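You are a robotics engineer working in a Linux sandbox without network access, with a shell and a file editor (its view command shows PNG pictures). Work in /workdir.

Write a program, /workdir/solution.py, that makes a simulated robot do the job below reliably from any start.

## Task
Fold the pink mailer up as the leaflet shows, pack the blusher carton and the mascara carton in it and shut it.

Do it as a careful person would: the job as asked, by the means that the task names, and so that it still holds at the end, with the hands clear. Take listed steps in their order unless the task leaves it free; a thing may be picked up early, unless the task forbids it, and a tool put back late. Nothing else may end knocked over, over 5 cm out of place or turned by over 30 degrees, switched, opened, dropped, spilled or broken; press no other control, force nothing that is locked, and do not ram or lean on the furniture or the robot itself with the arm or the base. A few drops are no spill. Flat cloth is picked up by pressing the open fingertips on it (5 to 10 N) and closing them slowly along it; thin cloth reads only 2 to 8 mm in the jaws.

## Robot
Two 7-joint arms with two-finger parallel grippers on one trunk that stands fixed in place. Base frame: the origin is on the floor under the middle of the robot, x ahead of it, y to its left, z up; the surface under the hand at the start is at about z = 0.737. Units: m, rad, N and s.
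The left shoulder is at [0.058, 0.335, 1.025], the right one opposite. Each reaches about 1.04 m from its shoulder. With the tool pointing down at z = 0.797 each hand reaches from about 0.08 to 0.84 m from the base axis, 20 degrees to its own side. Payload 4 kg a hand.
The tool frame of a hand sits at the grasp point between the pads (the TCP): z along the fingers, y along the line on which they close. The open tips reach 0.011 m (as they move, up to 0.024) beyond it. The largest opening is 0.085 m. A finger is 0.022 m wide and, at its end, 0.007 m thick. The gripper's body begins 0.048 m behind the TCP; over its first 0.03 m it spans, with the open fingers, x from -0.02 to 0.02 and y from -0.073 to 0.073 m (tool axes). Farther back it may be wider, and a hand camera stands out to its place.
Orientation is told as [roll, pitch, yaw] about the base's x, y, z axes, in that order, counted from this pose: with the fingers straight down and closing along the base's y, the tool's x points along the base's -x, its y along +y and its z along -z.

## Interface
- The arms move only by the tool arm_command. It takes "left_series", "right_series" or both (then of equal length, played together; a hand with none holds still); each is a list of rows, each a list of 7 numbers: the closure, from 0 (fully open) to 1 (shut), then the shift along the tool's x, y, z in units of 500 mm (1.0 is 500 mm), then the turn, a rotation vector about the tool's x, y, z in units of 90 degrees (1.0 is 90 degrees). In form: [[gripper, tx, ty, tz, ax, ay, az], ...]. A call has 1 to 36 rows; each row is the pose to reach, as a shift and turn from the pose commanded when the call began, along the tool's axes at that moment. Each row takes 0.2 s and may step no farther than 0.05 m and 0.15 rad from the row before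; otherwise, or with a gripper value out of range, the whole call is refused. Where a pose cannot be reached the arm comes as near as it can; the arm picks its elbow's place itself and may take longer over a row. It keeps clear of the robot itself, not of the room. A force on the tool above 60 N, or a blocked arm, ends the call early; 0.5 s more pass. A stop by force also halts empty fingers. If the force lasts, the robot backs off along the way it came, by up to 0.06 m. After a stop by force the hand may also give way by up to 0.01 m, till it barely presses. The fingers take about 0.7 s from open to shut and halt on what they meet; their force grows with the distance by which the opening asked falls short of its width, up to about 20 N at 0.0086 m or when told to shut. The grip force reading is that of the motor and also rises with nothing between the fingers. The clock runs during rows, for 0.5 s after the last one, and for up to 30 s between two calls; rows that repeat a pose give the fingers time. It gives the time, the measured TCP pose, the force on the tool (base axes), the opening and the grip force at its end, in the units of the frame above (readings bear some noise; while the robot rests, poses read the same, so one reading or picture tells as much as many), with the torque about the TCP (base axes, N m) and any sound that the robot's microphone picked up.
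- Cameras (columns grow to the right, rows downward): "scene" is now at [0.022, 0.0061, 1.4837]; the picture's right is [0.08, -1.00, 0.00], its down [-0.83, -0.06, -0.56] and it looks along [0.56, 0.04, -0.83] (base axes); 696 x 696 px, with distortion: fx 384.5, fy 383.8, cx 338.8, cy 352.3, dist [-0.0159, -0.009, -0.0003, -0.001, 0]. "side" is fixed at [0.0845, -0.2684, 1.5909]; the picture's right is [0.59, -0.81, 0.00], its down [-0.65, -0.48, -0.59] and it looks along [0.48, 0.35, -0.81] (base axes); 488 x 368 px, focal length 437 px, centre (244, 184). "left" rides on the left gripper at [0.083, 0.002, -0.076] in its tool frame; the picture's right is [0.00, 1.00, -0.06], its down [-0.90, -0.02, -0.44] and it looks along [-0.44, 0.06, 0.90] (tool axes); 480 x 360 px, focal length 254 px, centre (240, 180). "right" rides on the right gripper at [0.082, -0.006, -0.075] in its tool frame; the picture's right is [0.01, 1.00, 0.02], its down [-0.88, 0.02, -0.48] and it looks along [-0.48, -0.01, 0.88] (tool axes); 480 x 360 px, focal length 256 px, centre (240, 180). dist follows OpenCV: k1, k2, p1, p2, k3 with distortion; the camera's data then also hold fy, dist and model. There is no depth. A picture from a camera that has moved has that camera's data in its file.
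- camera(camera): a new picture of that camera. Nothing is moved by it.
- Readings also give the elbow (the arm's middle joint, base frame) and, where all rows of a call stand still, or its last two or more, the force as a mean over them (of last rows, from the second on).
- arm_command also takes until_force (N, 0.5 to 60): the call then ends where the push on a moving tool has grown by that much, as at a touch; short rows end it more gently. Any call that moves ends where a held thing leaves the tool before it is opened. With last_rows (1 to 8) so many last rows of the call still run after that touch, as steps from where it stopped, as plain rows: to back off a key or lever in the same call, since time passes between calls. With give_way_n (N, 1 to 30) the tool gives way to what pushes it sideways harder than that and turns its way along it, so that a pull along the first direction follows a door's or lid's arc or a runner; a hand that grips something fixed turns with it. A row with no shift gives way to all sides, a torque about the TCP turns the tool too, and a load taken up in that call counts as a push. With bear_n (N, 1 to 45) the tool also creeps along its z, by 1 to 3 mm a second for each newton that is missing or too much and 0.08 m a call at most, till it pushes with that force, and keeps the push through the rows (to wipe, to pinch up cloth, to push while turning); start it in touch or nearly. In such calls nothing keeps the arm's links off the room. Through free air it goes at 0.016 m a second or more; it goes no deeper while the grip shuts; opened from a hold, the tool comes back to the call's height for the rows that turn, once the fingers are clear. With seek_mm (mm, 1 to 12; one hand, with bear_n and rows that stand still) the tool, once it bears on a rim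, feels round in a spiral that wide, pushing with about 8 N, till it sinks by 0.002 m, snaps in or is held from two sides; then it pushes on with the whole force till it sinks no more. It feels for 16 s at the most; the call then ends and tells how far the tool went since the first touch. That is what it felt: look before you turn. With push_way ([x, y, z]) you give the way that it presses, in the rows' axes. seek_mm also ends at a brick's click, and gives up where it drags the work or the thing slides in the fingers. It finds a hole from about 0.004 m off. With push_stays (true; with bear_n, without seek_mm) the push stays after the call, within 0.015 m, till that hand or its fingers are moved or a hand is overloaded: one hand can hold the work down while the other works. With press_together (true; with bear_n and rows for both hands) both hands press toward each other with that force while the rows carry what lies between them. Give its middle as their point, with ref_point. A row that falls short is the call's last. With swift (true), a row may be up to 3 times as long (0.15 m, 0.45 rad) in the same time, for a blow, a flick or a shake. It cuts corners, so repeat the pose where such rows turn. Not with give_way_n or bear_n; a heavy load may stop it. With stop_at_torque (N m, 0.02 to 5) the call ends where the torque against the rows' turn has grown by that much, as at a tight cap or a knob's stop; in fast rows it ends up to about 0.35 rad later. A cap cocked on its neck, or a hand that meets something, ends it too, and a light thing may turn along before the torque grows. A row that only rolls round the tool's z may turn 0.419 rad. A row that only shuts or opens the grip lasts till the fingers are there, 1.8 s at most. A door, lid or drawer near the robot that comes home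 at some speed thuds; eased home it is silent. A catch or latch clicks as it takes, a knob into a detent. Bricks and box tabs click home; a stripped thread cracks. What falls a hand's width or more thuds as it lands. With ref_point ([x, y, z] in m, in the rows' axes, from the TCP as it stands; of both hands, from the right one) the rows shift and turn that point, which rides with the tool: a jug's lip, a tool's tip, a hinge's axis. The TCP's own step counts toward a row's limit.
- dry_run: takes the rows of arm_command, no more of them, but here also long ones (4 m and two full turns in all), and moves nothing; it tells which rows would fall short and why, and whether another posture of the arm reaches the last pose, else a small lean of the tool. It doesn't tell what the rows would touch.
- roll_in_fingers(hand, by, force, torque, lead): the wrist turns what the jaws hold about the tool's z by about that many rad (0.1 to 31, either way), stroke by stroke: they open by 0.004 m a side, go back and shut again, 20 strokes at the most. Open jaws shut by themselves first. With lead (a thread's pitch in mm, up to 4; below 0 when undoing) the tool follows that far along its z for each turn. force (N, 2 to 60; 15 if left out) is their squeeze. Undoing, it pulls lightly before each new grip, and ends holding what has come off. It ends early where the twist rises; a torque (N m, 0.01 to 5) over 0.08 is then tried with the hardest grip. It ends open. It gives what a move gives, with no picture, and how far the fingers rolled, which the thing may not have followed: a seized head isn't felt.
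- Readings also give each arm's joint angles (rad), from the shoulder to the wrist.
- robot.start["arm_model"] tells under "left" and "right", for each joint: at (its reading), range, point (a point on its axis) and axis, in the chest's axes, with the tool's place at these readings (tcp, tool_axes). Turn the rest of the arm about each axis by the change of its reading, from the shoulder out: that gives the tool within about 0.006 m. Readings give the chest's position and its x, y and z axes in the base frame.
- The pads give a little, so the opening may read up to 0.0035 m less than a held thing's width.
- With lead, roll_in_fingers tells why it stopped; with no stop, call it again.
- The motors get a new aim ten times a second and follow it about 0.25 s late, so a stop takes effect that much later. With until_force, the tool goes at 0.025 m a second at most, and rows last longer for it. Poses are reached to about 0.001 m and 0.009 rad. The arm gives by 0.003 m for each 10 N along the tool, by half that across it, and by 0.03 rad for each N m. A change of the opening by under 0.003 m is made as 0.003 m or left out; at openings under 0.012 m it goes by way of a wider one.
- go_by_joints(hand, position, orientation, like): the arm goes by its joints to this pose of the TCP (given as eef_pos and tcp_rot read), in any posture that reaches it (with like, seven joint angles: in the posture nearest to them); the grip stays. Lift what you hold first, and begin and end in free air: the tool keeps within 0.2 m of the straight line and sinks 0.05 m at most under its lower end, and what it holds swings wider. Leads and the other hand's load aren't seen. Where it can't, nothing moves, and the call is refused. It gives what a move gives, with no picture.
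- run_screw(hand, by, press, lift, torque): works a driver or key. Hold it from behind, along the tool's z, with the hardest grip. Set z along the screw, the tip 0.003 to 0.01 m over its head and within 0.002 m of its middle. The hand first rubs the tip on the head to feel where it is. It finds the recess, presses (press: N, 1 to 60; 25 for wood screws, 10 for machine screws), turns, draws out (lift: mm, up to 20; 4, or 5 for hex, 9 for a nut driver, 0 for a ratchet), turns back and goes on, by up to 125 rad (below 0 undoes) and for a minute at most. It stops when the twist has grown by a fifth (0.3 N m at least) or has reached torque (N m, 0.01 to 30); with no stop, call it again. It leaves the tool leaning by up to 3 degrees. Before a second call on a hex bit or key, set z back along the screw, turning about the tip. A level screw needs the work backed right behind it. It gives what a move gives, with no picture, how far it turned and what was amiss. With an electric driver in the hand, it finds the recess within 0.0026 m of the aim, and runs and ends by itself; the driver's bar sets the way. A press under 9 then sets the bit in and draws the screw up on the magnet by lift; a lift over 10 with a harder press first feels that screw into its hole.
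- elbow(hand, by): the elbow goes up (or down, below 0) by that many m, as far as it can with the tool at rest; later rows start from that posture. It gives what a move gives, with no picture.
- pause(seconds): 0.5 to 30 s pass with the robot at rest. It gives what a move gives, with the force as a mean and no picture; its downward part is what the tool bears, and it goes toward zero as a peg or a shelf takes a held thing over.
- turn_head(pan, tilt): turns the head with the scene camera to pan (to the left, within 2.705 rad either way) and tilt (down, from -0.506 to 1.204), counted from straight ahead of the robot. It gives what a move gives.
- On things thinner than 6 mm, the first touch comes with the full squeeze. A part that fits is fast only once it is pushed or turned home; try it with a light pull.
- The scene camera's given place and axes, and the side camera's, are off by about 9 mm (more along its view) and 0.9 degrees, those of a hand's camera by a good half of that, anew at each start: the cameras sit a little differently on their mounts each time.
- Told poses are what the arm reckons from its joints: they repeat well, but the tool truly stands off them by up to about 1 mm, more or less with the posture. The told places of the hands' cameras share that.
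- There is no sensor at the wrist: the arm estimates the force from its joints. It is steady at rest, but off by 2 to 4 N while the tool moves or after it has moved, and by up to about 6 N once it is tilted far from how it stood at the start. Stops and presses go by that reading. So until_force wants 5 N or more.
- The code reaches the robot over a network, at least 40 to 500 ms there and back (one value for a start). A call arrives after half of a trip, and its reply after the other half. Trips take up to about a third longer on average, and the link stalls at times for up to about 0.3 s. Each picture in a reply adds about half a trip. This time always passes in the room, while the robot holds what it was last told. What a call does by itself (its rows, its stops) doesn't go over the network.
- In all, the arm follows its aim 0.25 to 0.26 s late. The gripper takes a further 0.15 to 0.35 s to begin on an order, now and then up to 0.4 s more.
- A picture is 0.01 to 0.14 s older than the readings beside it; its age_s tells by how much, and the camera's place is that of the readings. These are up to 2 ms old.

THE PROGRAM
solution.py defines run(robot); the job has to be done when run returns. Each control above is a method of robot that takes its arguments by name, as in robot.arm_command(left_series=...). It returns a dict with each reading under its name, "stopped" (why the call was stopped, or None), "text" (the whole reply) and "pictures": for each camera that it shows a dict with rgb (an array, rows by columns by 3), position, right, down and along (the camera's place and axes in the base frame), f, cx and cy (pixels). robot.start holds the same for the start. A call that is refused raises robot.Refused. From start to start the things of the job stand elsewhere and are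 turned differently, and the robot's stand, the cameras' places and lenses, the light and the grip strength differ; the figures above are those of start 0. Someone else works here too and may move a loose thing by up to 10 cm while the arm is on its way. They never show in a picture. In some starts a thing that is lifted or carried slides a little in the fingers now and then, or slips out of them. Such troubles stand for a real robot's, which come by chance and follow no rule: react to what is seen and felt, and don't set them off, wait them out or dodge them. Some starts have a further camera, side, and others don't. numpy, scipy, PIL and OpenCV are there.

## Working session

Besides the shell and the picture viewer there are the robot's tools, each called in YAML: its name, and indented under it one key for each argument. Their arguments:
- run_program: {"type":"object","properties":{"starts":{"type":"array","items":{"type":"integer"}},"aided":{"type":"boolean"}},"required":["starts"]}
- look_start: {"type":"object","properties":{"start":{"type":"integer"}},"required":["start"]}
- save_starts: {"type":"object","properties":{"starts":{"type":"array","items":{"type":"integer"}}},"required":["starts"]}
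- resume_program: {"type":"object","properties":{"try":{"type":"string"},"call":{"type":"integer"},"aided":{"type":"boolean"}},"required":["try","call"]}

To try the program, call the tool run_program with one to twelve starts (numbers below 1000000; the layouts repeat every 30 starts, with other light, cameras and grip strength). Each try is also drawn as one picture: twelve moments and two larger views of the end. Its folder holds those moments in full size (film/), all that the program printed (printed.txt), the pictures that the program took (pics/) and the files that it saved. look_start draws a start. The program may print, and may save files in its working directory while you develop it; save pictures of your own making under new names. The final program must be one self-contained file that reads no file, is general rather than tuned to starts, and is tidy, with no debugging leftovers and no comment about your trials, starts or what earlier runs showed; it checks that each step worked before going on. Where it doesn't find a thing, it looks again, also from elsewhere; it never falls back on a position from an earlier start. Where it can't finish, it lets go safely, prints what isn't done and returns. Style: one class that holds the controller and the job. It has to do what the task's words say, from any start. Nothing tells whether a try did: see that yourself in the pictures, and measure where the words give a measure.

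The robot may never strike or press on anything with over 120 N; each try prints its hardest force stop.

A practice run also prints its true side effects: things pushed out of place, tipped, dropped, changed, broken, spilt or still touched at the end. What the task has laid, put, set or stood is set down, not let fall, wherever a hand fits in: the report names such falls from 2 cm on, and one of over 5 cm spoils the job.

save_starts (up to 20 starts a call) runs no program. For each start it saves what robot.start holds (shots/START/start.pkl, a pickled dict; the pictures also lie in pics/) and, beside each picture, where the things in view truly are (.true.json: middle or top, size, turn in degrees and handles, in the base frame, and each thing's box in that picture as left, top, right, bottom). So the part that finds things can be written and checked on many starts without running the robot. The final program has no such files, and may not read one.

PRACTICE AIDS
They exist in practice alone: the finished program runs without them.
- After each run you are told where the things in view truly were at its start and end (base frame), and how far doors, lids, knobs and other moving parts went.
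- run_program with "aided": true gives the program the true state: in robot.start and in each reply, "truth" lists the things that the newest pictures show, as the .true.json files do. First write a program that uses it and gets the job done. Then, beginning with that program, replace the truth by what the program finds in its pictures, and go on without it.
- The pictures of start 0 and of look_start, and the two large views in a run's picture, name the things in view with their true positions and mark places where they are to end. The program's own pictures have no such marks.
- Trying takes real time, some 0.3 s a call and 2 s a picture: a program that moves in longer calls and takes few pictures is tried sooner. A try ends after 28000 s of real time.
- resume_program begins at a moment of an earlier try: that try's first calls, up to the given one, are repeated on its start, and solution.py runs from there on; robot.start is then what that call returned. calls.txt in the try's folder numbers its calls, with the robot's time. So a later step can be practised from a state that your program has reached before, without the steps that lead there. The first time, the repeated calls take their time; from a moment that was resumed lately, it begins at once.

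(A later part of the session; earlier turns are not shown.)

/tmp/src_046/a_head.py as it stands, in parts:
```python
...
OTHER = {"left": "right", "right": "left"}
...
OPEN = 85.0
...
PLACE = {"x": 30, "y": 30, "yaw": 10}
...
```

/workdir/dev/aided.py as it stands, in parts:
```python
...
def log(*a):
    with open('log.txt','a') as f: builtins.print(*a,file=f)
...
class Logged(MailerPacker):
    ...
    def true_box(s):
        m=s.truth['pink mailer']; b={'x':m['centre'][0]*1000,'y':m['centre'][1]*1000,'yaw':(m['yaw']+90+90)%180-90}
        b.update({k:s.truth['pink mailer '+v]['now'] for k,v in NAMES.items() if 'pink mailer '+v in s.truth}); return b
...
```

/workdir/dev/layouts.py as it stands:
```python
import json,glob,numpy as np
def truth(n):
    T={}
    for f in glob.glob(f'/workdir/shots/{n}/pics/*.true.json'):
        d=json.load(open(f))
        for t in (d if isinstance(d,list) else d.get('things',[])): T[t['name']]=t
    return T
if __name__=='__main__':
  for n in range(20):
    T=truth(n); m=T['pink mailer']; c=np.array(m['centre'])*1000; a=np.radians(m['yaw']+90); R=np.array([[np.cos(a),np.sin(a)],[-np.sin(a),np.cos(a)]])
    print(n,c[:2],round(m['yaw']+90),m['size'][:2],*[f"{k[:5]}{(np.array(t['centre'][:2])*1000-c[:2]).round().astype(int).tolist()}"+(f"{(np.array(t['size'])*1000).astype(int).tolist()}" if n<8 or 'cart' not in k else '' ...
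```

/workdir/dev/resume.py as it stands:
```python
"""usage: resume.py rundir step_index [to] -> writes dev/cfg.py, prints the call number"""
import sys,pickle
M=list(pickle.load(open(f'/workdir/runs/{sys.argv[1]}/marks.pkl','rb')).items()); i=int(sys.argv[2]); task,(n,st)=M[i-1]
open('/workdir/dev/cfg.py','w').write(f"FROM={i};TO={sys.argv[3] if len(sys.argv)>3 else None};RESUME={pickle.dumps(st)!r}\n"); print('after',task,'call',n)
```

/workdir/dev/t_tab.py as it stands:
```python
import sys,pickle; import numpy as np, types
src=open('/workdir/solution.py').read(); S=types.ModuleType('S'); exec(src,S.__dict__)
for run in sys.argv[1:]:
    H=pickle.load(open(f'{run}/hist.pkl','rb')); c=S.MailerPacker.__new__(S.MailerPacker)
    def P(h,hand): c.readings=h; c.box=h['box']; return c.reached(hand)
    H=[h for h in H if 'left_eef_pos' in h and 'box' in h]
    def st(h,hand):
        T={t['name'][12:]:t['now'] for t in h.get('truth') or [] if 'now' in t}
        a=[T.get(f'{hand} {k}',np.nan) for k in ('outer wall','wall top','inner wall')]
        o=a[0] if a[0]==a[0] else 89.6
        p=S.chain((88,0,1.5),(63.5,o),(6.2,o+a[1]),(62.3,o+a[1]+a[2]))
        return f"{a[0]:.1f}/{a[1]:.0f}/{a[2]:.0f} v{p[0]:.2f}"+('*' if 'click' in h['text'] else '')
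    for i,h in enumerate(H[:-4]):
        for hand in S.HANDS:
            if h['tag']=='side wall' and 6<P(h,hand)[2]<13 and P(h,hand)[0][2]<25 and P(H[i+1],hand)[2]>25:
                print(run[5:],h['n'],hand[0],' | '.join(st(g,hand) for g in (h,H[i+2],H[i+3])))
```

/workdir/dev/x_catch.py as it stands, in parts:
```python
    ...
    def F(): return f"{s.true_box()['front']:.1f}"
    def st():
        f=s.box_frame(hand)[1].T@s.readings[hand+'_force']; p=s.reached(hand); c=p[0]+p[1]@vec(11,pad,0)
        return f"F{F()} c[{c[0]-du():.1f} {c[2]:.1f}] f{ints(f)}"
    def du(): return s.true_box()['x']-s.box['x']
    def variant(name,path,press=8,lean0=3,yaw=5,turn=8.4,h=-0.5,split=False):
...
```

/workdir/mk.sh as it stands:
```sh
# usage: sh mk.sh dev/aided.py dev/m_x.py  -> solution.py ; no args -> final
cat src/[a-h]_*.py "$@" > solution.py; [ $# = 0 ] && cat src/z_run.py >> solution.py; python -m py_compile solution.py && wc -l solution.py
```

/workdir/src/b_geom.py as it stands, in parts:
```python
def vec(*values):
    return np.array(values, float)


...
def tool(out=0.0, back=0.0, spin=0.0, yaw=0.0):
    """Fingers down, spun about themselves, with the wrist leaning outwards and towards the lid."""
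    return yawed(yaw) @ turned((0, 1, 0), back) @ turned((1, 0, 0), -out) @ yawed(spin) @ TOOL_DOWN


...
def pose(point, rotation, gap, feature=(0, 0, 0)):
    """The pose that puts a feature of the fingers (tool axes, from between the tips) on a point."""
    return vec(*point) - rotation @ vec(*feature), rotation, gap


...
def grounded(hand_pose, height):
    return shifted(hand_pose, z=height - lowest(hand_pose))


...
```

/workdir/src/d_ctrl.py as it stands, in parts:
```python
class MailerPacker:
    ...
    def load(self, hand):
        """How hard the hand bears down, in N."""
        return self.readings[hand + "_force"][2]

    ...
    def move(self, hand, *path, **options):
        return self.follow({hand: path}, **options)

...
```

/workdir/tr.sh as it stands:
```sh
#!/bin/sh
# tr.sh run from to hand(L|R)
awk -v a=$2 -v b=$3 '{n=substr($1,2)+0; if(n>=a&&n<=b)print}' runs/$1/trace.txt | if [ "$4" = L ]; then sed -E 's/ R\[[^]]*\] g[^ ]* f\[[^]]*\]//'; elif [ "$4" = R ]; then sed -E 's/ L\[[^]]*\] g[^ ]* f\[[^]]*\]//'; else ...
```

```bash
cd /workdir; cat dev/aided.py | sed -n '/class Logged/,$p'; cat dev/x_catch.py; cat dev/t_catch.py; for s in 26 21 28; do ls runs/048_start$s/pics | grep png | head -60 | sed 's/.png//' | tr '\n' ' '; echo; done
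```

```text
class Logged(MailerPacker):
    def __init__(s,robot):
        s.n=0; s.hist=[]; s.truth={}; s.shown={}; s.tag=''
        if 'left_eef_pos' not in robot.start: robot.start=robot.pause(seconds=0.5)
        super().__init__(robot); s.take(robot.start,'start',{})
    def take(s,r,control,a):
        for t in r.get('truth') or []: s.truth[t['name']]=dict(t,n=s.n)
        s.hist.append(dict({k:v for k,v in r.items() if k!='pictures'},n=s.n,control=control,tag=s.tag,camera=a.get('camera'),box=dict(s.box)))
    def call(s,control,**a):
        r=super().call(control,**a); s.n+=1; s.take(r,control,a)
        if control!='camera':
            extra=[l[:110] for l in r['text'].split('\n') if l and not l.startswith(('t:','left_','right_','chest','head','left joints','right joints','stops so far'))]
            if extra and control=='arm_command': log('   !',s.n,extra)
            with open('trace.txt','a') as f: builtins.print(f'#{s.n} t{r["t"]:.0f} {s.tag}',*[s.handtext(h) for h in HANDS],s.status('trace'),file=f)
        return r
    def handtext(s,h):
        p,R,g=s.reached(h); return f"{h[0].upper()}{ints(p)} g{g:.1f}/{s.readings[h+'_gripper_force']:.0f} f{ints(s.box_frame(h)[1].T@s.readings[h+'_force'])}"
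    def true_box(s):
        m=s.truth['pink mailer']; b={'x':m['centre'][0]*1000,'y':m['centre'][1]*1000,'yaw':(m['yaw']+90+90)%180-90}
        b.update({k:s.truth['pink mailer '+v]['now'] for k,v in NAMES.items() if 'pink mailer '+v in s.truth}); return b
    def status(s,key='log'):
        if 'pink mailer' not in s.truth: return ''
        b=s.true_box(); shown=s.shown.setdefault(key,{})
        new={k:b[k] for k in NAMES if k in b and abs(b[k]-shown.get(k,0))>2.5}; shown.update(new); m=s.truth['pink mailer']
        return ' '.join(f'{short(k)}={a:.0f}' for k,a in new.items())+f" |off {ints([b[k]-s.box[k] for k in ('x','y','yaw')])}"+(f" tilt{m['tilt']}" if m['tilt'] else '')
    def carton_text(s):
        b=s.true_box(); out=''
        for k in ('mascara','blusher'):
            t=s.truth.get(k+' carton')
            if t: out+=f" {k}{ints(yawed(-b['yaw'])@(vec(*t['centre'])*1000-(b['x'],b['y'],s.box['z'])))}y{t['yaw']-b['yaw']:.0f}t{t['tilt']}"
        return out
    def note(s,tag,hands=HANDS): log(f'#{s.n} t{s.readings["t"]:.0f} {tag}',*[s.handtext(h) for h in hands],s.status())
    def save(s): pickle.dump(s.hist,open('hist.pkl','wb'))
    def look(s,folds=None):
        b0=dict(s.box); super().look(folds)
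        if 'pink mailer' in s.truth:
            b=s.true_box(); log(f'#{s.n} t{s.readings["t"]:.0f} {s.tag}',s.status(),'moved',ints([s.box[k]-b0[k] for k in PLACE]),f'q{FITS[-1][1]:.2f}',*[f'{short(k)}~{s.box[k]:.0f}' for k in NAMES if k in b and abs(s.box[k]-b[k])>4.5],'cf',*CONF)
        else: log(f'#{s.n} t{s.readings["t"]:.0f} {s.tag}',ints([s.box[k] for k in PLACE]),*[f'{short(k)}~{s.box[k]:.0f}' for k in folds or []],f'q{FITS[-1][1]:.2f}','cf',*CONF)
        CONF.clear()
    def confirm_box(s):
        try: super().confirm_box()
        finally: CONF.append(f'{FITS[-1][1]:.2f}/{np.linalg.norm([FITS[-1][0][k]-s.box[k] for k in PLACE]):.0f}')
    def choose_workplace(s):
        super().choose_workplace(); m=s.truth.get('pink mailer')
        log('survey',ints([s.box[k] for k in ('x','y','z','yaw')]),'->',ints(s.workplace),s.status(),f"dz{m['foot_top_z'][0]*1000-s.box['z']:.1f}" if m else '','q',*[f'{q:.2f}' for _,q in FITS[-7:]],ints(map(s.load,HANDS)))
    def see_carton(s,name,*a,**k):
        r=super().see_carton(name,*a,**k); camera=s.hist[-1]['camera']; c=s.cartons[name]; t=s.truth.get(name+' carton')
        if not r: log('  no',name,camera,s.carton_text() if t else '')
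        else: log(' ',name,camera,ints(s.carton_corners(name).mean(0)),f"y{(c['yaw']-s.box['yaw'])%180:.0f}",*(['err',ints([c['x']-t['centre'][0]*1000,c['y']-t['centre'][1]*1000,(c['yaw']-t['yaw']+90)%180-90,c['length']-t['size'][0]*1000,c['width']-t['size'][1]*1000]),f"tilt{t['tilt']}"*bool(t['tilt'])] if t else []))
        return r
    def steps(s):
        def wrap(task,step):
            def go():
                s.tag=' '.join(task.split()[-2:]).replace('the ',''); step()
                s.marks[task]=(s.n,copy.deepcopy({k:getattr(s,k) for k in ('box','mounts','cartons','locked','workplace','aim')}))
            return task,go
        L=[wrap(*x) for x in super().steps()]
        if RESUME: s.__dict__.update(pickle.loads(RESUME)); exec(globals().get('PRE',''))
        return L[FROM:TO]
import copy
FITS=[]; CONF=[]; _fit=fit
def fit(*a,**k):
    r=_fit(*a,**k); FITS.append(r); return r
def print(*a): builtins.print(*a); log('>>',*a)
def run(robot):
    c=Logged(robot); c.marks={}
    try: c.run()
    except Exception: log('CRASH',c.tag,traceback.format_exc()[-600:])
    finally:
        c.save(); pickle.dump(c.marks,open('marks.pkl','wb'))
        if c.truth: log(c.carton_text(),'clicks',c.clicks)

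def exp(s,hand):
    pad=OPEN/2; hold=pose((27,32,5.5),tool(30,-4),0)
    s.follow({hand:[pose((-70,100,180),tool(0,-3,90,5),OPEN),pose((-80,30,80),tool(0,-3,90,5),OPEN)],OTHER[hand]:[shifted(hold,-15,70,150),shifted(hold,0,30,80)]})
    s.bear_down(OTHER[hand],hold,26,shifted(hold,0,15,60))
    def F(): return f"{s.true_box()['front']:.1f}"
    def st():
        f=s.box_frame(hand)[1].T@s.readings[hand+'_force']; p=s.reached(hand); c=p[0]+p[1]@vec(11,pad,0)
        return f"F{F()} c[{c[0]-du():.1f} {c[2]:.1f}] f{ints(f)}"
    def du(): return s.true_box()['x']-s.box['x']
    def variant(name,path,press=8,lean0=3,yaw=5,turn=8.4,h=-0.5,split=False):
        s.box.update({k:s.true_box()[k] for k in PLACE}); e=vec(-114,20,0)
        def at(off,a,l,hh): return grounded(pose(e+vec(-off,0,0),tool(a,-l,90,yaw),OPEN,(11,pad,0)),hh)
        s.move(hand,at(7,0,lean0,14)); s.move(hand,*[at(7,0,lean0,h-0.5)]*3,at(-press,0,lean0,h),step=5); out=[st()]
        if split:
            for a,l in path: s.move(hand,at(-press,a,l,h+0.5),turn=turn); out.append(st())
        else:
            s.move(hand,*[at(-press,a,l,h+0.5) for a,l in path],turn=turn); out.append(st())
        s.move(hand,at(10,*path[-1],3),at(10,0,3,14),step=8)
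        if s.true_box()['front']>0.3: s.move(hand,at(-14,0,3,14),at(-14,0,3,1),at(-14,0,3,14),step=5)
        log(name,' | '.join(out),f'du{du():.0f} dyaw',s.true_box()['yaw']-s.box['yaw'],f'hold{s.load(OTHER[hand]):.0f}')
    plain=[(8,3.8),(16,4.6),(24,5.4),(28,5.8)]
    exec(VARIANTS)
    raise Exception('end')
Logged.fold_front_wall=exp
VARIANTS='''
for y,l in ((8,10),(5,6),(8,6),(11,10),(11,14),(5,10),(8,14),(11,6),(14,14)): variant(f'yaw{y} lean{l}',[(28,l)],yaw=y,turn=2.5)
variant('yaw8 lean10 press5',[(28,10)],yaw=8,turn=2.5,press=5)
variant('yaw8 lean10 high',[(28,10)],yaw=8,turn=2.5,h=0.7)
variant('yaw8 lean10 roll36',[(36,12)],yaw=8,turn=2.5)
'''
import sys,pickle,glob; sys.path.insert(0,'/workdir')
import numpy as np, types
src=open('/workdir/solution.py').read(); S=types.ModuleType('S'); exec(src,S.__dict__)
for run in sys.argv[1:]:
    H=pickle.load(open(f'{run}/hist.pkl','rb')); c=S.MailerPacker.__new__(S.MailerPacker)
    def P(h,hand): c.readings=h; c.box=h['box']; return c.reached(hand)
    H=[h for h in H if 'left_eef_pos' in h and 'box' in h]
    for a,b,d in zip(H,H[1:],H[2:]):
        for hand in S.HANDS:
            p,q,r=P(a,hand),P(b,hand),P(d,hand)
            ang=np.degrees(np.linalg.norm(S.Rotation.from_matrix(p[1].T@q[1]).as_rotvec()))
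            if p[2]>80 and S.lowest(p)<4 and S.lowest(q)<5 and ang>20:
                T={t['name'][12:]:t['now'] for t in b.get('truth') or [] if 'now' in t and 0.9<abs(t['now'])<15}
                print(run[-11:],a['n'],a['tag'][:5],hand[0],f"low {S.lowest(p):.1f} {S.lowest(q):.1f} f",S.ints(a[hand+'_force']),S.ints(b[hand+'_force']),*[f'{v:.0f}' for v in T.values()])
000_left 000_right 000_scene 000_side 005_scene 006_left 007_right 009_left 011_right 013_left 014_right 017_left 018_right 021_scene 025_scene 030_scene 031_left 032_right 036_scene 059_scene 060_left 061_right 063_scene 071_scene 072_left 073_right 077_scene 093_scene 094_left 095_right 098_scene 113_scene 114_left 115_right 118_scene 134_scene 135_left 136_right 139_scene 154_scene 155_left 156_right 159_scene 174_scene 175_left 176_right 178_scene 185_scene 186_left 187_right 190_scene 204_scene 205_left 206_right 
000_left 000_right 000_scene 000_side 005_scene 006_left 007_right 009_left 010_right 013_left 014_right 016_left 017_right 020_scene 024_scene 029_scene 030_left 031_right 035_scene 055_scene 056_left 057_right 059_scene 067_scene 068_left 069_right 073_scene 089_scene 090_left 091_right 093_scene 111_scene 112_left 113_right 115_scene 131_scene 132_left 133_right 135_scene 162_scene 163_left 164_right 166_scene 187_scene 188_left 189_right 191_scene 208_scene 209_left 210_right 212_scene 228_scene 229_left 230_right 232_scene 252_scene 253_left 254_right 256_scene 266_scene 
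000_left 000_right 000_scene 000_side 005_scene 006_left 007_right 009_left 010_right 013_left 014_right 016_left 017_right 020_scene 024_scene 029_scene 030_left 031_right 034_scene 056_scene 057_left 058_right 060_scene 068_scene 069_left 070_right 074_scene 090_scene 091_left 092_right 094_scene 112_scene 113_left 114_right 116_scene 133_scene 134_left 135_right 137_scene 164_scene 165_left 166_right 168_scene 190_scene 191_left 192_right 194_scene 211_scene 212_left 213_right 215_scene 231_scene 232_left 233_right 235_scene 258_scene 259_left 260_right 262_scene 280_scene 
```

```bash
cd /workdir; cat dev/cfg.py; sh mk.sh dev/aided.py dev/cfg.py; python dev/smoke.py 2 | tail -2
```

```text
FROM=None;TO=None;RESUME=None
1331 solution.py
The mailer is folded, packed and shut.
robot time 625
```

run_program:
  starts: [26,27,28,21]
  aided: true

```text
start 26: the program ran to its end; ended at 827 s after 341 calls; force stops 0; side effects: none; picture: runs/049_start26/film.png
truly, at the start (base frame, m): pink mailer middle [0.584, 0.0, 0.735], turned -74.0 degrees; blusher carton middle [0.645, -0.292, 0.743], turned -68.0 degrees; pink mailer inside top [0.588, 0.001, 0.737], turned -74.0 degrees; mascara carton middle [0.783, 0.303, 0.743], turned -95.0 degrees; pink mailer right front ear middle [0.535, -0.126, 0.735], turned to -0.0 degrees (shut 90.0, open 0.0); pink mailer front wall middle [0.504, -0.023, 0.735], turned to 0.0 degrees (shut 90.0, open 0.0); pink mailer right wall top middle [0.627, -0.149, 0.735], turned to -0.0 degrees (shut 90.0, open 0.0); pink mailer right outer wall middle [0.617, -0.116, 0.735], turned to -0.0 degrees (shut 90.0, open 0.0); pink mailer right inner wall middle [0.636, -0.182, 0.735], turned to -0.0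 degrees (shut 90.0, open 0.0); pink mailer left front ear middle [0.476, 0.08, 0.735], turned to -0.0 degrees (shut 90.0, open 0.0)
truly, at the end (base frame, m): pink mailer middle [0.541, 0.032, 0.735], turned -88.0 degrees; blusher carton middle [0.532, 0.031, 0.746], turned 92.0 degrees; pink mailer inside top [0.545, 0.032, 0.737], turned -88.0 degrees; mascara carton middle [0.574, 0.034, 0.746], turned -88.0 degrees; pink mailer left wall top middle [0.537, 0.117, 0.798], turned to 92.0 degrees (shut 90.0, open 0.0); pink mailer right wall top middle [0.544, -0.053, 0.798], turned to 94.2 degrees (shut 90.0, open 0.0); pink mailer left outer wall middle [0.537, 0.12, 0.767], turned to 89.6 degrees (shut 90.0, open 0.0); pink mailer left lid wing middle [0.539, 0.107, 0.773], turned to 93.1 degrees (shut 90.0, open 0.0); pink mailer left inner wall middle [0.538, 0.113, 0.768], turned to 87.3 degrees (shut 90.0, open 0.0); pink mailer left back ear middle [0.566, 0.118, 0.765], turned to 89.5 degrees (shut 90.0, open 0.0); pink mailer left front ear middle [0.508, 0.116, 0.766], turned to 89.4 degrees (shut 90.0, open 0.0); pink mailer right outer wall middle [0.544, -0.057, 0.767], turned to 89.6 degrees (shut 90.0, open 0.0); pink mailer right lid wing middle [0.545, -0.044, 0.773], turned to 91.9 degrees (shut 90.0, open 0.0); pink mailer right inner wall middle [0.544, -0.05, 0.767], turned to 85.1 degrees (shut 90.0, open 0.0); pink mailer right front ear middle [0.515, -0.055, 0.766], turned to 89.4 degrees (shut 90.0, open 0.0); pink mailer right back ear middle [0.572, -0.052, 0.765], turned to 89.5 degrees (shut 90.0, open 0.0)
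truly, parts that move: pink mailer right front ear turns from 90 (shut) to 0 (open) degrees: -0 at the start, -23.1 to 153.7 on the way, 89.4 at the end; pink mailer front wall turns from 90 (shut) to 0 (open) degrees: 0 at the start, 0 to 144.7 on the way, 89.2 at the end; pink mailer right wall top turns from 90 (shut) to 0 (open) degrees: -0 at the start, -0 to 98.4 on the way, 94.2 at the end; pink mailer right outer wall turns from 90 (shut) to 0 (open) degrees: -0 at the start, -0 to 90.4 on the way, 89.6 at the end; pink mailer right inner wall turns from 90 (shut) to 0 (open) degrees: -0 at the start, -0 to 109.8 on the way, 85.1 at the end; pink mailer left front ear turns from 90 (shut) to 0 (open) degrees: -0 at the start, -23.1 to 151.4 on the way, 89.4 at the end; pink mailer left inner wall turns from 90 (shut) to 0 (open) degrees: -0 at the start, -0 to 109.9 on the way, 87.3 at the end; pink mailer left wall top turns from 90 (shut) to 0 (open) degrees: -0 at the start, -0 to 98.2 on the way, 92 at the end
The mailer is folded, packed and shut.

start 27: the program ran to its end; ended at 761 s after 348 calls; force stops 0; side effects: none; picture: runs/049_start27/film.png
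truly, at the start (base frame, m): pink mailer middle [0.42, -0.083, 0.745], turned -62.0 degrees; blusher carton middle [0.532, -0.401, 0.751], turned -93.0 degrees; pink mailer inside top [0.423, -0.081, 0.746], turned -62.0 degrees; mascara carton middle [0.556, 0.235, 0.752], turned 11.0 degrees; pink mailer left lid wing middle [0.517, 0.083, 0.745], turned to 0.0 degrees (shut 90.0, open 0.0); pink mailer right inner wall middle [0.509, -0.249, 0.745], turned to -0.0 degrees (shut 90.0, open 0.0); pink mailer left back ear middle [0.441, 0.051, 0.745], turned to 0.0 degrees (shut 90.0, open 0.0); pink mailer right wall top middle [0.493, -0.219, 0.745], turned to -0.0 degrees (shut 90.0, open 0.0); pink mailer lid middle [0.564, -0.005, 0.745], turned to -0.0 degrees (shut 90.0, open 0.0); pink mailer tuck flap middle [0.633, 0.032, 0.745], turned to -0.0 degrees (shut 90.0, open 0.0); pink mailer right outer wall middle [0.476, -0.188, 0.745], turned to -0.0 degrees (shut 90.0, open 0.0); pink mailer right front ear middle [0.399, -0.216, 0.745], turned to -0.0 degrees (shut 90.0, open 0.0); pink mailer back wall middle [0.493, -0.043, 0.745], turned to -0.0 degrees (shut 90.0, open 0.0); pink mailer left wall top middle [0.346, 0.054, 0.745], turned to -0.0 degrees (shut 90.0, open 0.0); pink mailer left outer wall middle [0.363, 0.023, 0.745], turned to -0.0 degrees (shut 90.0, open 0.0); pink mailer left inner wall middle [0.33, 0.084, 0.745], turned to -0.0 degrees (shut 90.0, open 0.0)
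truly, at the end (base frame, m): pink mailer middle [0.438, -0.032, 0.745], turned -90.0 degrees; pink mailer inside top [0.442, -0.032, 0.746], turned -90.0 degrees; mascara carton middle [0.473, -0.032, 0.755], turned 90.0 degrees; pink mailer left wall top middle [0.439, 0.054, 0.807], turned to 94.2 degrees (shut 90.0, open 0.0); pink mailer right wall top middle [0.438, -0.117, 0.807], turned to 94.2 degrees (shut 90.0, open 0.0); pink mailer left outer wall middle [0.439, 0.057, 0.776], turned to 89.6 degrees (shut 90.0, open 0.0); pink mailer right outer wall middle [0.438, -0.12, 0.776], turned to 89.6 degrees (shut 90.0, open 0.0); pink mailer left lid wing middle [0.44, 0.044, 0.782], turned to 92.9 degrees (shut 90.0, open 0.0); pink mailer right lid wing middle [0.439, -0.108, 0.782], turned to 91.3 degrees (shut 90.0, open 0.0); pink mailer left inner wall middle [0.439, 0.05, 0.776], turned to 85.1 degrees (shut 90.0, open 0.0); pink mailer right inner wall middle [0.438, -0.113, 0.776], turned to 85.1 degrees (shut 90.0, open 0.0); pink mailer left front ear middle [0.409, 0.054, 0.775], turned to 89.4 degrees (shut 90.0, open 0.0); pink mailer left back ear middle [0.467, 0.053, 0.774], turned to 89.5 degrees (shut 90.0, open 0.0); pink mailer right front ear middle [0.408, -0.117, 0.775], turned to 89.4 degrees (shut 90.0, open 0.0); pink mailer right back ear middle [0.466, -0.117, 0.774], turned to 89.5 degrees (shut 90.0, open 0.0); pink mailer lid middle [0.438, -0.032, 0.805], turned to 91.4 degrees (shut 90.0, open 0.0)
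truly, parts that move: pink mailer left lid wing turns from 90 (shut) to 0 (open) degrees: 0 at the start, 0 to 160 on the way, 92.9 at the end; pink mailer right inner wall turns from 90 (shut) to 0 (open) degrees: -0 at the start, -0 to 109.2 on the way, 85.1 at the end; pink mailer left back ear turns from 90 (shut) to 0 (open) degrees: 0 at the start, -50 to 149.2 on the way, 89.5 at the end; pink mailer right wall top turns from 90 (shut) to 0 (open) degrees: -0 at the start, -0 to 98.8 on the way, 94.2 at the end; pink mailer lid turns from 90 (shut) to 0 (open) degrees: -0 at the start, -62.7 to 91.5 on the way, 91.4 at the end; pink mailer tuck flap turns from 90 (shut) to 0 (open) degrees: -0 at the start, -0 to 113.1 on the way, 88.1 at the end; pink mailer right outer wall turns from 90 (shut) to 0 (open) degrees: -0 at the start, -0 to 90.5 on the way, 89.6 at the end; pink mailer right front ear turns from 90 (shut) to 0 (open) degrees: -0 at the start, -50 to 150.5 on the way, 89.4 at the end
The mailer is folded, packed and shut.

start 28: the program ran to its end; ended at 732 s after 367 calls; force stops 0; side effects: none; picture: runs/049_start28/film.png
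truly, at the start (base frame, m): pink mailer middle [0.559, 0.044, 0.739], turned -85.0 degrees; blusher carton middle [0.701, -0.285, 0.747], turned -143.0 degrees; pink mailer inside top [0.563, 0.044, 0.741], turned -85.0 degrees; mascara carton middle [0.695, 0.311, 0.747], turned -141.0 degrees; pink mailer left inner wall middle [0.542, 0.232, 0.739], turned to -0.0 degrees (shut 90.0, open 0.0); pink mailer left wall top middle [0.545, 0.198, 0.739], turned to -0.0 degrees (shut 90.0, open 0.0); pink mailer left outer wall middle [0.548, 0.163, 0.739], turned to -0.0 degrees (shut 90.0, open 0.0); pink mailer left front ear middle [0.468, 0.144, 0.739], turned to -0.0 degrees (shut 90.0, open 0.0); pink mailer right inner wall middle [0.575, -0.144, 0.739], turned to -0.0 degrees (shut 90.0, open 0.0); pink mailer right wall top middle [0.572, -0.11, 0.739], turned to -0.0 degrees (shut 90.0, open 0.0); pink mailer left back ear middle [0.631, 0.158, 0.739], turned to 0.0 degrees (shut 90.0, open 0.0); pink mailer right front ear middle [0.487, -0.07, 0.739], turned to -0.0 degrees (shut 90.0, open 0.0); pink mailer right outer wall middle [0.569, -0.076, 0.739], turned to -0.0 degrees (shut 90.0, open 0.0); pink mailer front wall middle [0.476, 0.037, 0.739], turned to 0.0 degrees (shut 90.0, open 0.0); pink mailer back wall middle [0.642, 0.051, 0.739], turned to -0.0 degrees (shut 90.0, open 0.0); pink mailer left lid wing middle [0.714, 0.158, 0.739], turned to 0.0 degrees (shut 90.0, open 0.0)
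truly, at the end (base frame, m): pink mailer middle [0.546, 0.051, 0.739], turned -88.0 degrees; blusher carton middle [0.534, 0.05, 0.75], turned -87.0 degrees; pink mailer inside top [0.55, 0.051, 0.741], turned -88.0 degrees; mascara carton middle [0.58, 0.052, 0.75], turned -87.0 degrees; pink mailer left wall top middle [0.542, 0.136, 0.802], turned to 92.2 degrees (shut 90.0, open 0.0); pink mailer right wall top middle [0.549, -0.034, 0.802], turned to 94.0 degrees (shut 90.0, open 0.0); pink mailer left outer wall middle [0.542, 0.139, 0.771], turned to 89.6 degrees (shut 90.0, open 0.0); pink mailer left lid wing middle [0.544, 0.127, 0.777], turned to 93.2 degrees (shut 90.0, open 0.0); pink mailer left inner wall middle [0.542, 0.132, 0.772], turned to 87.1 degrees (shut 90.0, open 0.0); pink mailer right outer wall middle [0.549, -0.038, 0.771], turned to 89.6 degrees (shut 90.0, open 0.0); pink mailer left back ear middle [0.57, 0.137, 0.769], turned to 89.5 degrees (shut 90.0, open 0.0); pink mailer right lid wing middle [0.55, -0.026, 0.777], turned to 90.9 degrees (shut 90.0, open 0.0); pink mailer left front ear middle [0.513, 0.135, 0.77], turned to 89.4 degrees (shut 90.0, open 0.0); pink mailer right front ear middle [0.52, -0.035, 0.77], turned to 89.4 degrees (shut 90.0, open 0.0); pink mailer right inner wall middle [0.549, -0.03, 0.771], turned to 85.3 degrees (shut 90.0, open 0.0); pink mailer right back ear middle [0.577, -0.033, 0.769], turned to 89.5 degrees (shut 90.0, open 0.0)
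truly, parts that move: pink mailer left inner wall turns from 90 (shut) to 0 (open) degrees: -0 at the start, -0 to 117 on the way, 87.1 at the end; pink mailer left wall top turns from 90 (shut) to 0 (open) degrees: -0 at the start, -0 to 97.7 on the way, 92.2 at the end; pink mailer left outer wall turns from 90 (shut) to 0 (open) degrees: -0 at the start, -0 to 90.4 on the way, 89.6 at the end; pink mailer left front ear turns from 90 (shut) to 0 (open) degrees: -0 at the start, -30.6 to 153 on the way, 89.4 at the end; pink mailer right inner wall turns from 90 (shut) to 0 (open) degrees: -0 at the start, -0 to 111.9 on the way, 85.3 at the end; pink mailer right wall top turns from 90 (shut) to 0 (open) degrees: -0 at the start, -0 to 99.2 on the way, 94 at the end; pink mailer left back ear turns from 90 (shut) to 0 (open) degrees: 0 at the start, -45 to 147.5 on the way, 89.5 at the end; pink mailer right front ear turns from 90 (shut) to 0 (open) degrees: -0 at the start, -30.6 to 152.2 on the way, 89.4 at the end
Setback: the fold did not take.
The mailer is folded, packed and shut.

start 21: the program ran to its end; ended at 772 s after 366 calls; force stops 0; side effects: none; picture: runs/049_start21/film.png
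truly, at the start (base frame, m): pink mailer middle [0.468, 0.075, 0.745], turned -109.0 degrees; blusher carton middle [0.609, -0.329, 0.752], turned -86.0 degrees; pink mailer inside top [0.472, 0.074, 0.747], turned -109.0 degrees; mascara carton middle [0.62, 0.325, 0.753], turned 161.0 degrees; pink mailer right back ear middle [0.51, -0.053, 0.745], turned to 0.0 degrees (shut 90.0, open 0.0); pink mailer right inner wall middle [0.406, -0.103, 0.745], turned to -0.0 degrees (shut 90.0, open 0.0); pink mailer right lid wing middle [0.59, -0.073, 0.745], turned to 0.0 degrees (shut 90.0, open 0.0); pink mailer right wall top middle [0.417, -0.071, 0.745], turned to -0.0 degrees (shut 90.0, open 0.0); pink mailer right outer wall middle [0.428, -0.038, 0.745], turned to -0.0 degrees (shut 90.0, open 0.0); pink mailer left inner wall middle [0.53, 0.254, 0.745], turned to -0.0 degrees (shut 90.0, open 0.0); pink mailer left wall top middle [0.519, 0.222, 0.745], turned to -0.0 degrees (shut 90.0, open 0.0); pink mailer left front ear middle [0.426, 0.204, 0.745], turned to -0.0 degrees (shut 90.0, open 0.0); pink mailer left outer wall middle [0.507, 0.189, 0.745], turned to -0.0 degrees (shut 90.0, open 0.0); pink mailer lid middle [0.623, 0.021, 0.745], turned to -0.0 degrees (shut 90.0, open 0.0); pink mailer back wall middle [0.546, 0.048, 0.745], turned to -0.0 degrees (shut 90.0, open 0.0); pink mailer left back ear middle [0.58, 0.15, 0.745], turned to 0.0 degrees (shut 90.0, open 0.0)
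truly, at the end (base frame, m): pink mailer middle [0.5, 0.053, 0.745], turned -87.0 degrees; blusher carton middle [0.493, 0.053, 0.755], turned -87.0 degrees; pink mailer inside top [0.504, 0.053, 0.747], turned -87.0 degrees; mascara carton middle [0.535, 0.052, 0.756], turned 93.0 degrees; pink mailer left wall top middle [0.496, 0.138, 0.808], turned to 93.5 degrees (shut 90.0, open 0.0); pink mailer right wall top middle [0.505, -0.032, 0.808], turned to 93.5 degrees (shut 90.0, open 0.0); pink mailer left outer wall middle [0.496, 0.141, 0.777], turned to 89.6 degrees (shut 90.0, open 0.0); pink mailer left lid wing middle [0.498, 0.129, 0.783], turned to 92.7 degrees (shut 90.0, open 0.0); pink mailer left inner wall middle [0.496, 0.134, 0.777], turned to 85.9 degrees (shut 90.0, open 0.0); pink mailer left back ear middle [0.524, 0.139, 0.775], turned to 89.5 degrees (shut 90.0, open 0.0); pink mailer left front ear middle [0.467, 0.136, 0.776], turned to 89.4 degrees (shut 90.0, open 0.0); pink mailer right outer wall middle [0.505, -0.036, 0.777], turned to 89.6 degrees (shut 90.0, open 0.0); pink mailer right lid wing middle [0.506, -0.022, 0.783], turned to 94.7 degrees (shut 90.0, open 0.0); pink mailer right front ear middle [0.475, -0.034, 0.776], turned to 89.4 degrees (shut 90.0, open 0.0); pink mailer right inner wall middle [0.504, -0.029, 0.777], turned to 85.8 degrees (shut 90.0, open 0.0); pink mailer lid middle [0.501, 0.053, 0.806], turned to 91.5 degrees (shut 90.0, open 0.0)
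truly, parts that move: pink mailer right back ear turns from 90 (shut) to 0 (open) degrees: 0 at the start, -54.2 to 149.6 on the way, 89.5 at the end; pink mailer right inner wall turns from 90 (shut) to 0 (open) degrees: -0 at the start, -0 to 116.5 on the way, 85.8 at the end; pink mailer right lid wing turns from 90 (shut) to 0 (open) degrees: 0 at the start, 0 to 162.1 on the way, 94.7 at the end; pink mailer right wall top turns from 90 (shut) to 0 (open) degrees: -0 at the start, -0 to 99.4 on the way, 93.5 at the end; pink mailer right outer wall turns from 90 (shut) to 0 (open) degrees: -0 at the start, -0 to 90.5 on the way, 89.6 at the end; pink mailer left inner wall turns from 90 (shut) to 0 (open) degrees: -0 at the start, -0 to 109.1 on the way, 85.9 at the end; pink mailer left wall top turns from 90 (shut) to 0 (open) degrees: -0 at the start, -0 to 98.6 on the way, 93.5 at the end; pink mailer left front ear turns from 90 (shut) to 0 (open) degrees: -0 at the start, -27.9 to 150.6 on the way, 89.4 at the end
Setback: the fold did not take.
The mailer is folded, packed and shut.
```

```bash
cd /workdir; for s in 26 28 21; do head -14 runs/049_start$s/log.txt | cut -c1-170; echo; done; python dev/t_catch.py runs/049_start2[168]; python dev/t_tab.py runs/049_*
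```

```text
survey [583 -0 734 16] -> [510 14]  |off [1 0 0] dz0.1 q 0.99 0.99 0.97 0.97 0.99 0.98 0.99 [20 20]
#27 t57 mailer  |off [1 -0 1] moved [2 -0 1] q0.99 cf 0.99/0 0.99/0
#48 t127 back wall B=88 LID=-25 lBE=-28 rBE=-28 |off [1 0 -0] moved [-1 1 1] q0.98 cf 0.99/0
#59 t145 front wall  |off [1 -0 -0] moved [-1 1 0] q0.98 cf 0.99/0
#77 t206 front wall F=86 B=84 lFE=-10 rFE=-10 |off [0 0 0] moved [2 1 2] q0.94 cf 0.99/0
#96 t251 left ears F=80 B=81 lFE=87 lBE=85 |off [1 -0 -0] moved [-1 1 -0] q0.91 cf 0.94/1
#115 t297 right ears rFE=88 rBE=84 |off [1 -1 0] moved [1 -0 0] q0.90 F~84 cf 0.91/1
#143 t364 side wall F=87 B=87 lO=50 lT=46 lI=6 |off [0 -0 0] moved [1 -1 0] q0.94 cf 0.93/1
   ! 157 ['heard: click']
#163 t412 side wall lBE=89 lO=90 lT=94 lI=85 |off [1 -1 0] moved [-0 -1 -0] q0.91 lFE~84 cf 0.94/2
#182 t459 side wall rO=50 rT=47 rI=5 |off [0 -1 1] moved [0 1 -0] q0.88 cf 0.89/1
   ! 196 ['heard: click']
#203 t510 side wall rBE=89 rO=90 rT=94 rI=85 |off [1 -0 -0] moved [-0 1 -0] q0.90 cf 0.90/2
#217 t543 left wing F=89 B=91 LID=-10 |off [1 0 -0] moved [1 -0 0] q0.94 cf 0.96/1

survey [558 44 738 5] -> [510 35]  |off [1 0 -0] dz0.4 q 0.99 0.99 0.97 0.97 0.99 0.99 0.99 [23 22]
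#27 t33 mailer  |off [1 -0 0] moved [1 0 1] q0.99 cf 0.99/0 0.99/0
#48 t98 back wall B=86 LID=-27 lBE=-24 rBE=-24 |off [0 -0 -0] moved [-1 1 1] q0.99 cf 0.99/0
#58 t112 front wall  |off [1 -0 -0] moved [-2 0 0] q0.97 cf 0.99/1
#76 t165 front wall F=88 lFE=-15 rFE=-15 |off [0 -1 0] moved [3 -1 1] q0.93 cf 0.99/0
#95 t202 left ears F=80 B=81 lFE=87 lBE=84 |off [0 -1 -1] moved [0 -0 -0] q0.91 F~90 cf 0.94/1
#114 t239 right ears rFE=87 rBE=84 |off [0 -1 -1] moved [0 0 -0] q0.95 F~90 cf 0.91/1
#142 t297 side wall F=88 B=86 lO=50 lT=44 lI=8 |off [-0 -1 0] moved [0 0 0] q0.89 cf 0.94/1
   ! 150 ['stopped in row 16 (left hand): the held thing left the tool; the commanded pose is now the measured one']
#166 t344 side wall lFE=90 lBE=90 lO=90 lT=70 lI=108 |off [-0 -0 0] moved [0 0 -0] q0.90 lFE~85 lT~92 lI~87 cf 0.94/2
>> Setback: the fold did not take.
   ! 179 ['heard: click']
#185 t382 side wall B=88 lT=93 lI=86 |off [0 -1 0] moved [0 0 0] q0.88 cf 0.94/1
#204 t422 side wall rO=49 rT=47 rI=7 |off [-1 -1 -0] moved [2 1 0] q0.86 cf 0.93/1

survey [467 75 743 -19] -> [465 35]  |off [1 -0 0] dz0.5 q 0.99 0.99 0.97 0.94 0.99 0.99 0.99 [20 23]
#27 t35 mailer  |off [0 1 0] moved [1 0 -0] q0.99 cf 0.99/0 0.99/0
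#47 t98 back wall B=88 LID=-28 lBE=-30 rBE=-30 |off [1 0 0] moved [-1 1 0] q0.97 cf 0.99/0
#58 t114 front wall  |off [0 0 -0] moved [-0 -0 0] q0.96 cf 0.94/0
#76 t169 front wall F=88 B=84 lFE=-13 rFE=-13 |off [-0 0 -0] moved [3 -0 2] q0.95 cf 0.99/1
#95 t208 left ears F=81 B=81 lFE=86 lBE=85 |off [0 0 -0] moved [-0 0 -0] q0.94 F~90 cf 0.95/1
#114 t249 right ears rFE=85 rBE=85 |off [0 0 -0] moved [-0 -0 0] q0.95 F~90 cf 0.91/1
#142 t308 side wall F=88 B=87 lO=50 lT=42 lI=9 |off [0 1 0] moved [0 -0 0] q0.93 lT~48 cf 0.94/1
   ! 150 ['stopped in row 16 (left hand): the held thing left the tool; the commanded pose is now the measured one']
   ! 157 ['heard: click']
#163 t353 side wall lFE=89 lBE=89 lO=90 lT=94 lI=85 |off [0 0 0] moved [-0 1 -0] q0.93 cf 0.92/1
#182 t396 side wall rO=49 rT=46 rI=8 |off [-0 0 0] moved [1 1 -0] q0.91 cf 0.87/2
   ! 190 ['stopped in row 13 (right hand): the held thing left the tool; the commanded pose is now the measured one']
#207 t451 side wall rFE=89 rBE=89 rO=90 rT=70 rI=106 |off [-1 0 0] moved [1 -1 0] q0.92 rT~92 rI~87 cf 0.84/2

049_start21 35 back  l low 0.8 0.9 f [8 4 -0] [6 3 -1] -4 3 3
049_start21 66 front r low -0.3 -0.4 f [-9 -2 3] [-7 -0 1] 9
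049_start21 132 side  l low -0.2 0.7 f [-1 13 3] [-3 11 2] 5 5
049_start21 171 side  r low -0.3 -0.2 f [-2 -7 5] [-2 -4 1] 2 2 2
049_start26 36 back  l low 0.5 1.2 f [9 1 2] [8 4 -1] -2 3 3
049_start26 67 front r low -1.1 -0.2 f [-13 -2 3] [-6 -2 -0] 4
049_start26 133 side  l low 0.2 -0.0 f [-1 9 4] [-0 4 -1] 3 3 1
049_start26 171 side  r low -0.5 0.0 f [-2 -5 3] [-2 -3 2] 2 2 3
049_start28 36 back  l low 0.6 1.5 f [8 2 -0] [7 2 2] -4 3 3
049_start28 66 front r low 0.3 0.1 f [-11 -2 5] [-9 -1 4] 9
049_start28 132 side  l low 0.1 0.3 f [-3 10 4] [-5 10 2] 5 5
049_start28 193 side  r low 0.2 0.1 f [-2 -8 6] [-2 -10 6] 3 3 2
049_start21 154 l 90.0/72/108 v82.22 | 89.6/79/100 v81.05 | 90.3/94/85 v81.05*
049_start21 195 r 90.2/64/116 v82.21 | 89.7/70/106 v77.96 | 90.3/70/106 v77.80
049_start21 218 r 90.0/70/110 v82.28 | 89.7/75/104 v81.15 | 90.4/94/86 v82.24*
049_start26 154 l 89.9/70/110 v82.27 | 89.6/79/100 v81.06 | 90.4/92/87 v81.04*
049_start26 193 r 90.0/70/110 v82.26 | 89.6/80/100 v81.16 | 90.4/90/89 v81.14*
049_start27 165 l 90.0/70/110 v82.28 | 89.6/80/100 v81.15 | 90.4/94/85 v81.05*
049_start27 204 r 89.9/71/109 v82.25 | 89.6/80/100 v81.05 | 90.4/94/85 v81.05*
049_start28 155 l 90.3/63/116 v82.22 | 89.8/70/108 v79.81 | 90.3/69/109 v79.79
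049_start28 176 l 90.0/70/110 v82.29 | 89.7/75/104 v81.16 | 90.4/91/88 v81.14*
049_start28 218 r 90.0/68/112 v82.24 | 89.7/77/102 v81.10 | 90.3/94/85 v81.05*
```

```bash
cd /workdir; ./tr.sh 049_start26 60 72 | cut -c1-150; python - <<'E'
import re
s=open('dev/x_catch.py').read()
s=s[:s.index('    def variant')]+'''    def variant(name,path,press=8,first=(0,3,6),turn=2.6,h=-1,split=False,v=18):
        s.box.update({k:s.true_box()[k] for k in PLACE}); e=vec(-114,v,0)
        def at(off,r,hh): return grounded(pose(e+vec(-off,0,0),tool(r[0],-r[1],90,r[2]),OPEN,(11,pad,0)),hh)
        s.move(hand,at(7,first,14)); s.move(hand,*[at(7,first,h)]*3,at(-press,first,h),step=5); out=[st()]
        if split:
            for r in path: s.move(hand,at(-press-1,r,0),turn=turn); out.append(st())
        else:
            s.move(hand,*[at(-press-1,r,0) for r in path],turn=turn); out.append(st())
        s.move(hand,at(10,path[-1],3),at(10,first,14),step=8); out.append(F())
        if s.true_box()['front']>0.3: s.move(hand,at(-14,first,14),at(-14,first,1),at(-14,first,14),step=5)
        log(name,' | '.join(out),f'du{du():.0f} dyaw',s.true_box()['yaw']-s.box['yaw'],f'hold{s.load(OTHER[hand]):.0f}')
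    plain=[(a,3+a/5,6) for a in (4,8,12,16,22,28)]
    exec(VARIANTS)
    raise Exception('end')
Logged.fold_front_wall=exp
VARIANTS=\'\'\'
variant('base',plain[-1:])
variant('split',plain+[(36,9,7.5),(45,9,10)],split=True)
variant('slow',plain[-1:],turn=1)
variant('yaw3-6',[(14,5,3),(28,8,5.5)],first=(0,3,3))
variant('yaw2-5',[(14,3,2),(28,4,3.5)],first=(0,3,2))
variant('roll45',[(28,8,6),(45,8,9.5)])
variant('press12',plain[-1:],press=12)
variant('press6',plain[-1:],press=6)
variant('lean8',[(28,10,6.5)],first=(0,8,4))
variant('v30',plain[-1:],v=30)
variant('base',plain[-1:])
\'\'\'
'''
open('dev/x_catch.py','w').write(s)
E
python dev/resume.py 049_start26 2 3; sh mk.sh dev/aided.py dev/cfg.py dev/x_catch.py
```

```text
#60 L[27 62 85] g0.0/22 f[1 2 -1] R[-80 32 79] g85.0/0 f[-2 -1 0]  |off [1 -0 -0]
#61 L[27 47 65] g0.0/23 f[0 2 -1] R[-80 30 80] g85.0/0 f[-1 0 -0]  |off [1 -0 -0]
#63 L[28 32 19] g0.0/22 f[-0 1 -0] R[-80 30 80] g85.0/0 f[-1 0 -0]  |off [1 -0 -0]
#64 L[28 32 4] g0.0/22 f[-3 3 16] R[-80 30 80] g85.0/0 f[-2 1 -0] B=84 |off [1 -1 -0]
#65 L[28 32 4] g0.0/23 f[-5 5 26] R[-81 30 80] g85.0/0 f[-2 0 -0]  |off [1 -1 -0]
#66 L[28 32 4] g0.0/23 f[-5 5 26] R[-81 34 16] g85.0/0 f[0 1 1]  |off [1 -1 -0]
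#67 L[28 32 4] g0.0/23 f[-4 5 25] R[-74 34 1] g85.0/1 f[-13 2 3]  |off [2 -1 -0]
#68 L[31 32 4] g0.0/22 f[-2 6 24] R[-66 34 12] g85.0/0 f[-6 1 -0] F=4 |off [5 -1 1]
#69 L[33 32 5] g0.0/23 f[2 5 24] R[-32 25 63] g85.0/1 f[-10 5 9] F=62 |off [8 -1 2]
#70 L[33 32 5] g0.0/23 f[2 5 24] R[-28 18 49] g20.0/2 f[-4 3 2] F=100 |off [8 -1 2]
#71 L[34 32 5] g0.0/22 f[4 4 24] R[2 24 35] g20.4/2 f[-7 1 14] F=141 lFE=-12 rFE=-12 |off [9 -2 3]
#72 L[34 32 5] g0.0/22 f[4 3 24] R[3 24 33] g20.0/0 f[-5 -0 11] F=145 lFE=-23 rFE=-23 |off [9 -2 3]
after fold up the back wall call 48
1369 solution.py
```

resume_program:
  try: "049_start26"
  call: 48
  aided: true

```text
start 26: the program ran to its end; ended at 298 s after 74 calls; force stops 0; side effects: mailer is still touched; mailer left dust is still touched; picture: runs/050_start26/film.png
truly, at the start (base frame, m): pink mailer middle [0.584, 0.0, 0.735], turned -74.0 degrees; blusher carton middle [0.645, -0.292, 0.743], turned -68.0 degrees; pink mailer inside top [0.588, 0.001, 0.737], turned -74.0 degrees; mascara carton middle [0.783, 0.303, 0.743], turned -95.0 degrees; pink mailer right front ear middle [0.535, -0.126, 0.735], turned to -0.0 degrees (shut 90.0, open 0.0); pink mailer front wall middle [0.504, -0.023, 0.735], turned to 0.0 degrees (shut 90.0, open 0.0); pink mailer right wall top middle [0.627, -0.149, 0.735], turned to -0.0 degrees (shut 90.0, open 0.0); pink mailer right outer wall middle [0.617, -0.116, 0.735], turned to -0.0 degrees (shut 90.0, open 0.0); pink mailer right inner wall middle [0.636, -0.182, 0.735], turned to -0.0 degrees (shut 90.0, open 0.0); pink mailer left front ear middle [0.476, 0.08, 0.735], turned to -0.0 degrees (shut 90.0, open 0.0)
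truly, at the end (base frame, m): pink mailer middle [0.558, 0.012, 0.735], turned -82.0 degrees; blusher carton middle [0.645, -0.292, 0.743], turned -68.0 degrees; pink mailer inside top [0.562, 0.012, 0.737], turned -82.0 degrees; mascara carton middle [0.783, 0.303, 0.743], turned -95.0 degrees; pink mailer front wall middle [0.476, 0.0, 0.735], turned to 0.0 degrees (shut 90.0, open 0.0); pink mailer back wall middle [0.613, 0.02, 0.767], turned to 82.6 degrees (shut 90.0, open 0.0); pink mailer left back ear middle [0.608, 0.125, 0.764], turned to -27.6 degrees (shut 90.0, open 0.0); pink mailer right front ear middle [0.493, -0.107, 0.736], turned to 0.0 degrees (shut 90.0, open 0.0); pink mailer left outer wall middle [0.541, 0.13, 0.736], turned to 0.0 degrees (shut 90.0, open 0.0); pink mailer right outer wall middle [0.576, -0.107, 0.736], turned to 0.0 degrees (shut 90.0, open 0.0); pink mailer lid middle [0.644, 0.024, 0.84], turned to -25.6 degrees (shut 90.0, open 0.0); pink mailer left wall top middle [0.536, 0.165, 0.736], turned to 0.3 degrees (shut 90.0, open 0.0); pink mailer left lid wing middle [0.629, 0.123, 0.84], turned to 0.2 degrees (shut 90.0, open 0.0); pink mailer left front ear middle [0.462, 0.106, 0.736], turned to 0.0 degrees (shut 90.0, open 0.0); pink mailer right wall top middle [0.581, -0.142, 0.736], turned to 0.3 degrees (shut 90.0, open 0.0); pink mailer right back ear middle [0.639, -0.083, 0.764], turned to -27.6 degrees (shut 90.0, open 0.0)
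truly, parts that move: pink mailer right front ear turns from 90 (shut) to 0 (open) degrees: -0 at the start, -0 to -0 on the way, 0 at the end; pink mailer front wall turns from 90 (shut) to 0 (open) degrees: 0 at the start, 0 to 9.9 on the way, 0 at the end; pink mailer right wall top turns from 90 (shut) to 0 (open) degrees: -0 at the start, -0 to 0.4 on the way, 0.3 at the end; pink mailer right outer wall turns from 90 (shut) to 0 (open) degrees: -0 at the start, -0 to -0 on the way, 0 at the end; pink mailer right inner wall turns from 90 (shut) to 0 (open) degrees: -0 at the start, -0 to -0 on the way, -0 at the end; pink mailer left front ear turns from 90 (shut) to 0 (open) degrees: -0 at the start, -0 to -0 on the way, 0 at the end; pink mailer left inner wall turns from 90 (shut) to 0 (open) degrees: -0 at the start, -0 to -0 on the way, -0 at the end; pink mailer left wall top turns from 90 (shut) to 0 (open) degrees: -0 at the start, -0 to 0.3 on the way, 0.3 at the end
```

```bash
cd /workdir; cat runs/050_start26/log.txt | grep -v '^ \|^Trace\|^Exce\|^$' | cut -c1-400
```

```text
#11 t144 front wall LID=-25 lBE=-28 rBE=-28 |off [1 -0 -0] moved [-1 1 0] q0.98 cf 0.99/0
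base F1.0 c[-113.8 -0.1] f[-7 2 2] | F8.1 c[-112.8 10.5] f[-6 -0 2] | 0.7 du4 dyaw 1.0 hold23
split F-0.0 c[-114.0 -0.2] f[-10 1 3] | F1.3 c[-113.4 1.4] f[-11 2 1] | F2.6 c[-113.8 2.9] f[-9 0 0] | F3.9 c[-113.7 4.5] f[-9 0 -1] | F5.3 c[-113.4 6.2] f[-7 1 0] | F6.9 c[-113.0 8.5] f[-9 1 2] | F7.8 c[-112.9 10.8] f[-6 1 1] | F8.4 c[-112.4 13.2] f[-7 2 1] | F8.7 c[-113.1 16.1] f[-6 1 2] | 1.2 du3 dyaw 1.0 hold21
slow F-0.0 c[-114.4 -0.0] f[-12 2 6] | F8.0 c[-113.2 10.6] f[-9 -1 3] | 0.0 du2 dyaw 1.0 hold21
yaw3-6 F-0.0 c[-113.7 -0.2] f[-12 1 6] | F7.1 c[-113.0 10.5] f[-8 1 4] | 0.2 du2 dyaw 1.0 hold20
yaw2-5 F0.1 c[-114.5 -0.2] f[-12 2 7] | F6.5 c[-113.5 10.2] f[-10 2 2] | 0.3 du2 dyaw 1.0 hold20
roll45 F0.2 c[-114.6 -0.2] f[-15 -0 8] | F9.9 c[-112.5 15.9] f[-10 1 3] | 0.0 du1 dyaw 1.0 hold19
press12 F-0.0 c[-113.6 -0.1] f[-16 3 8] | F8.1 c[-113.3 10.4] f[-13 1 4] | 1.3 du1 dyaw 1.0 hold20
press6 F-0.0 c[-113.7 -0.1] f[-10 -0 6] | F7.6 c[-113.6 10.4] f[-8 1 1] | 0.1 du1 dyaw 0.0 hold20
lean8 F-0.0 c[-113.9 0.2] f[-11 1 3] | F1.1 c[-113.3 10.6] f[-12 2 4] | 1.3 du0 dyaw 1.0 hold20
v30 F-0.0 c[-113.7 -0.0] f[-12 1 5] | F7.8 c[-113.0 10.8] f[-12 1 1] | 0.8 du1 dyaw 0.0 hold20
base F-0.0 c[-114.1 -0.0] f[-11 3 5] | F7.9 c[-112.7 10.7] f[-10 1 2] | 0.9 du0 dyaw 0.0 hold19
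CRASH front wall ^^^
```

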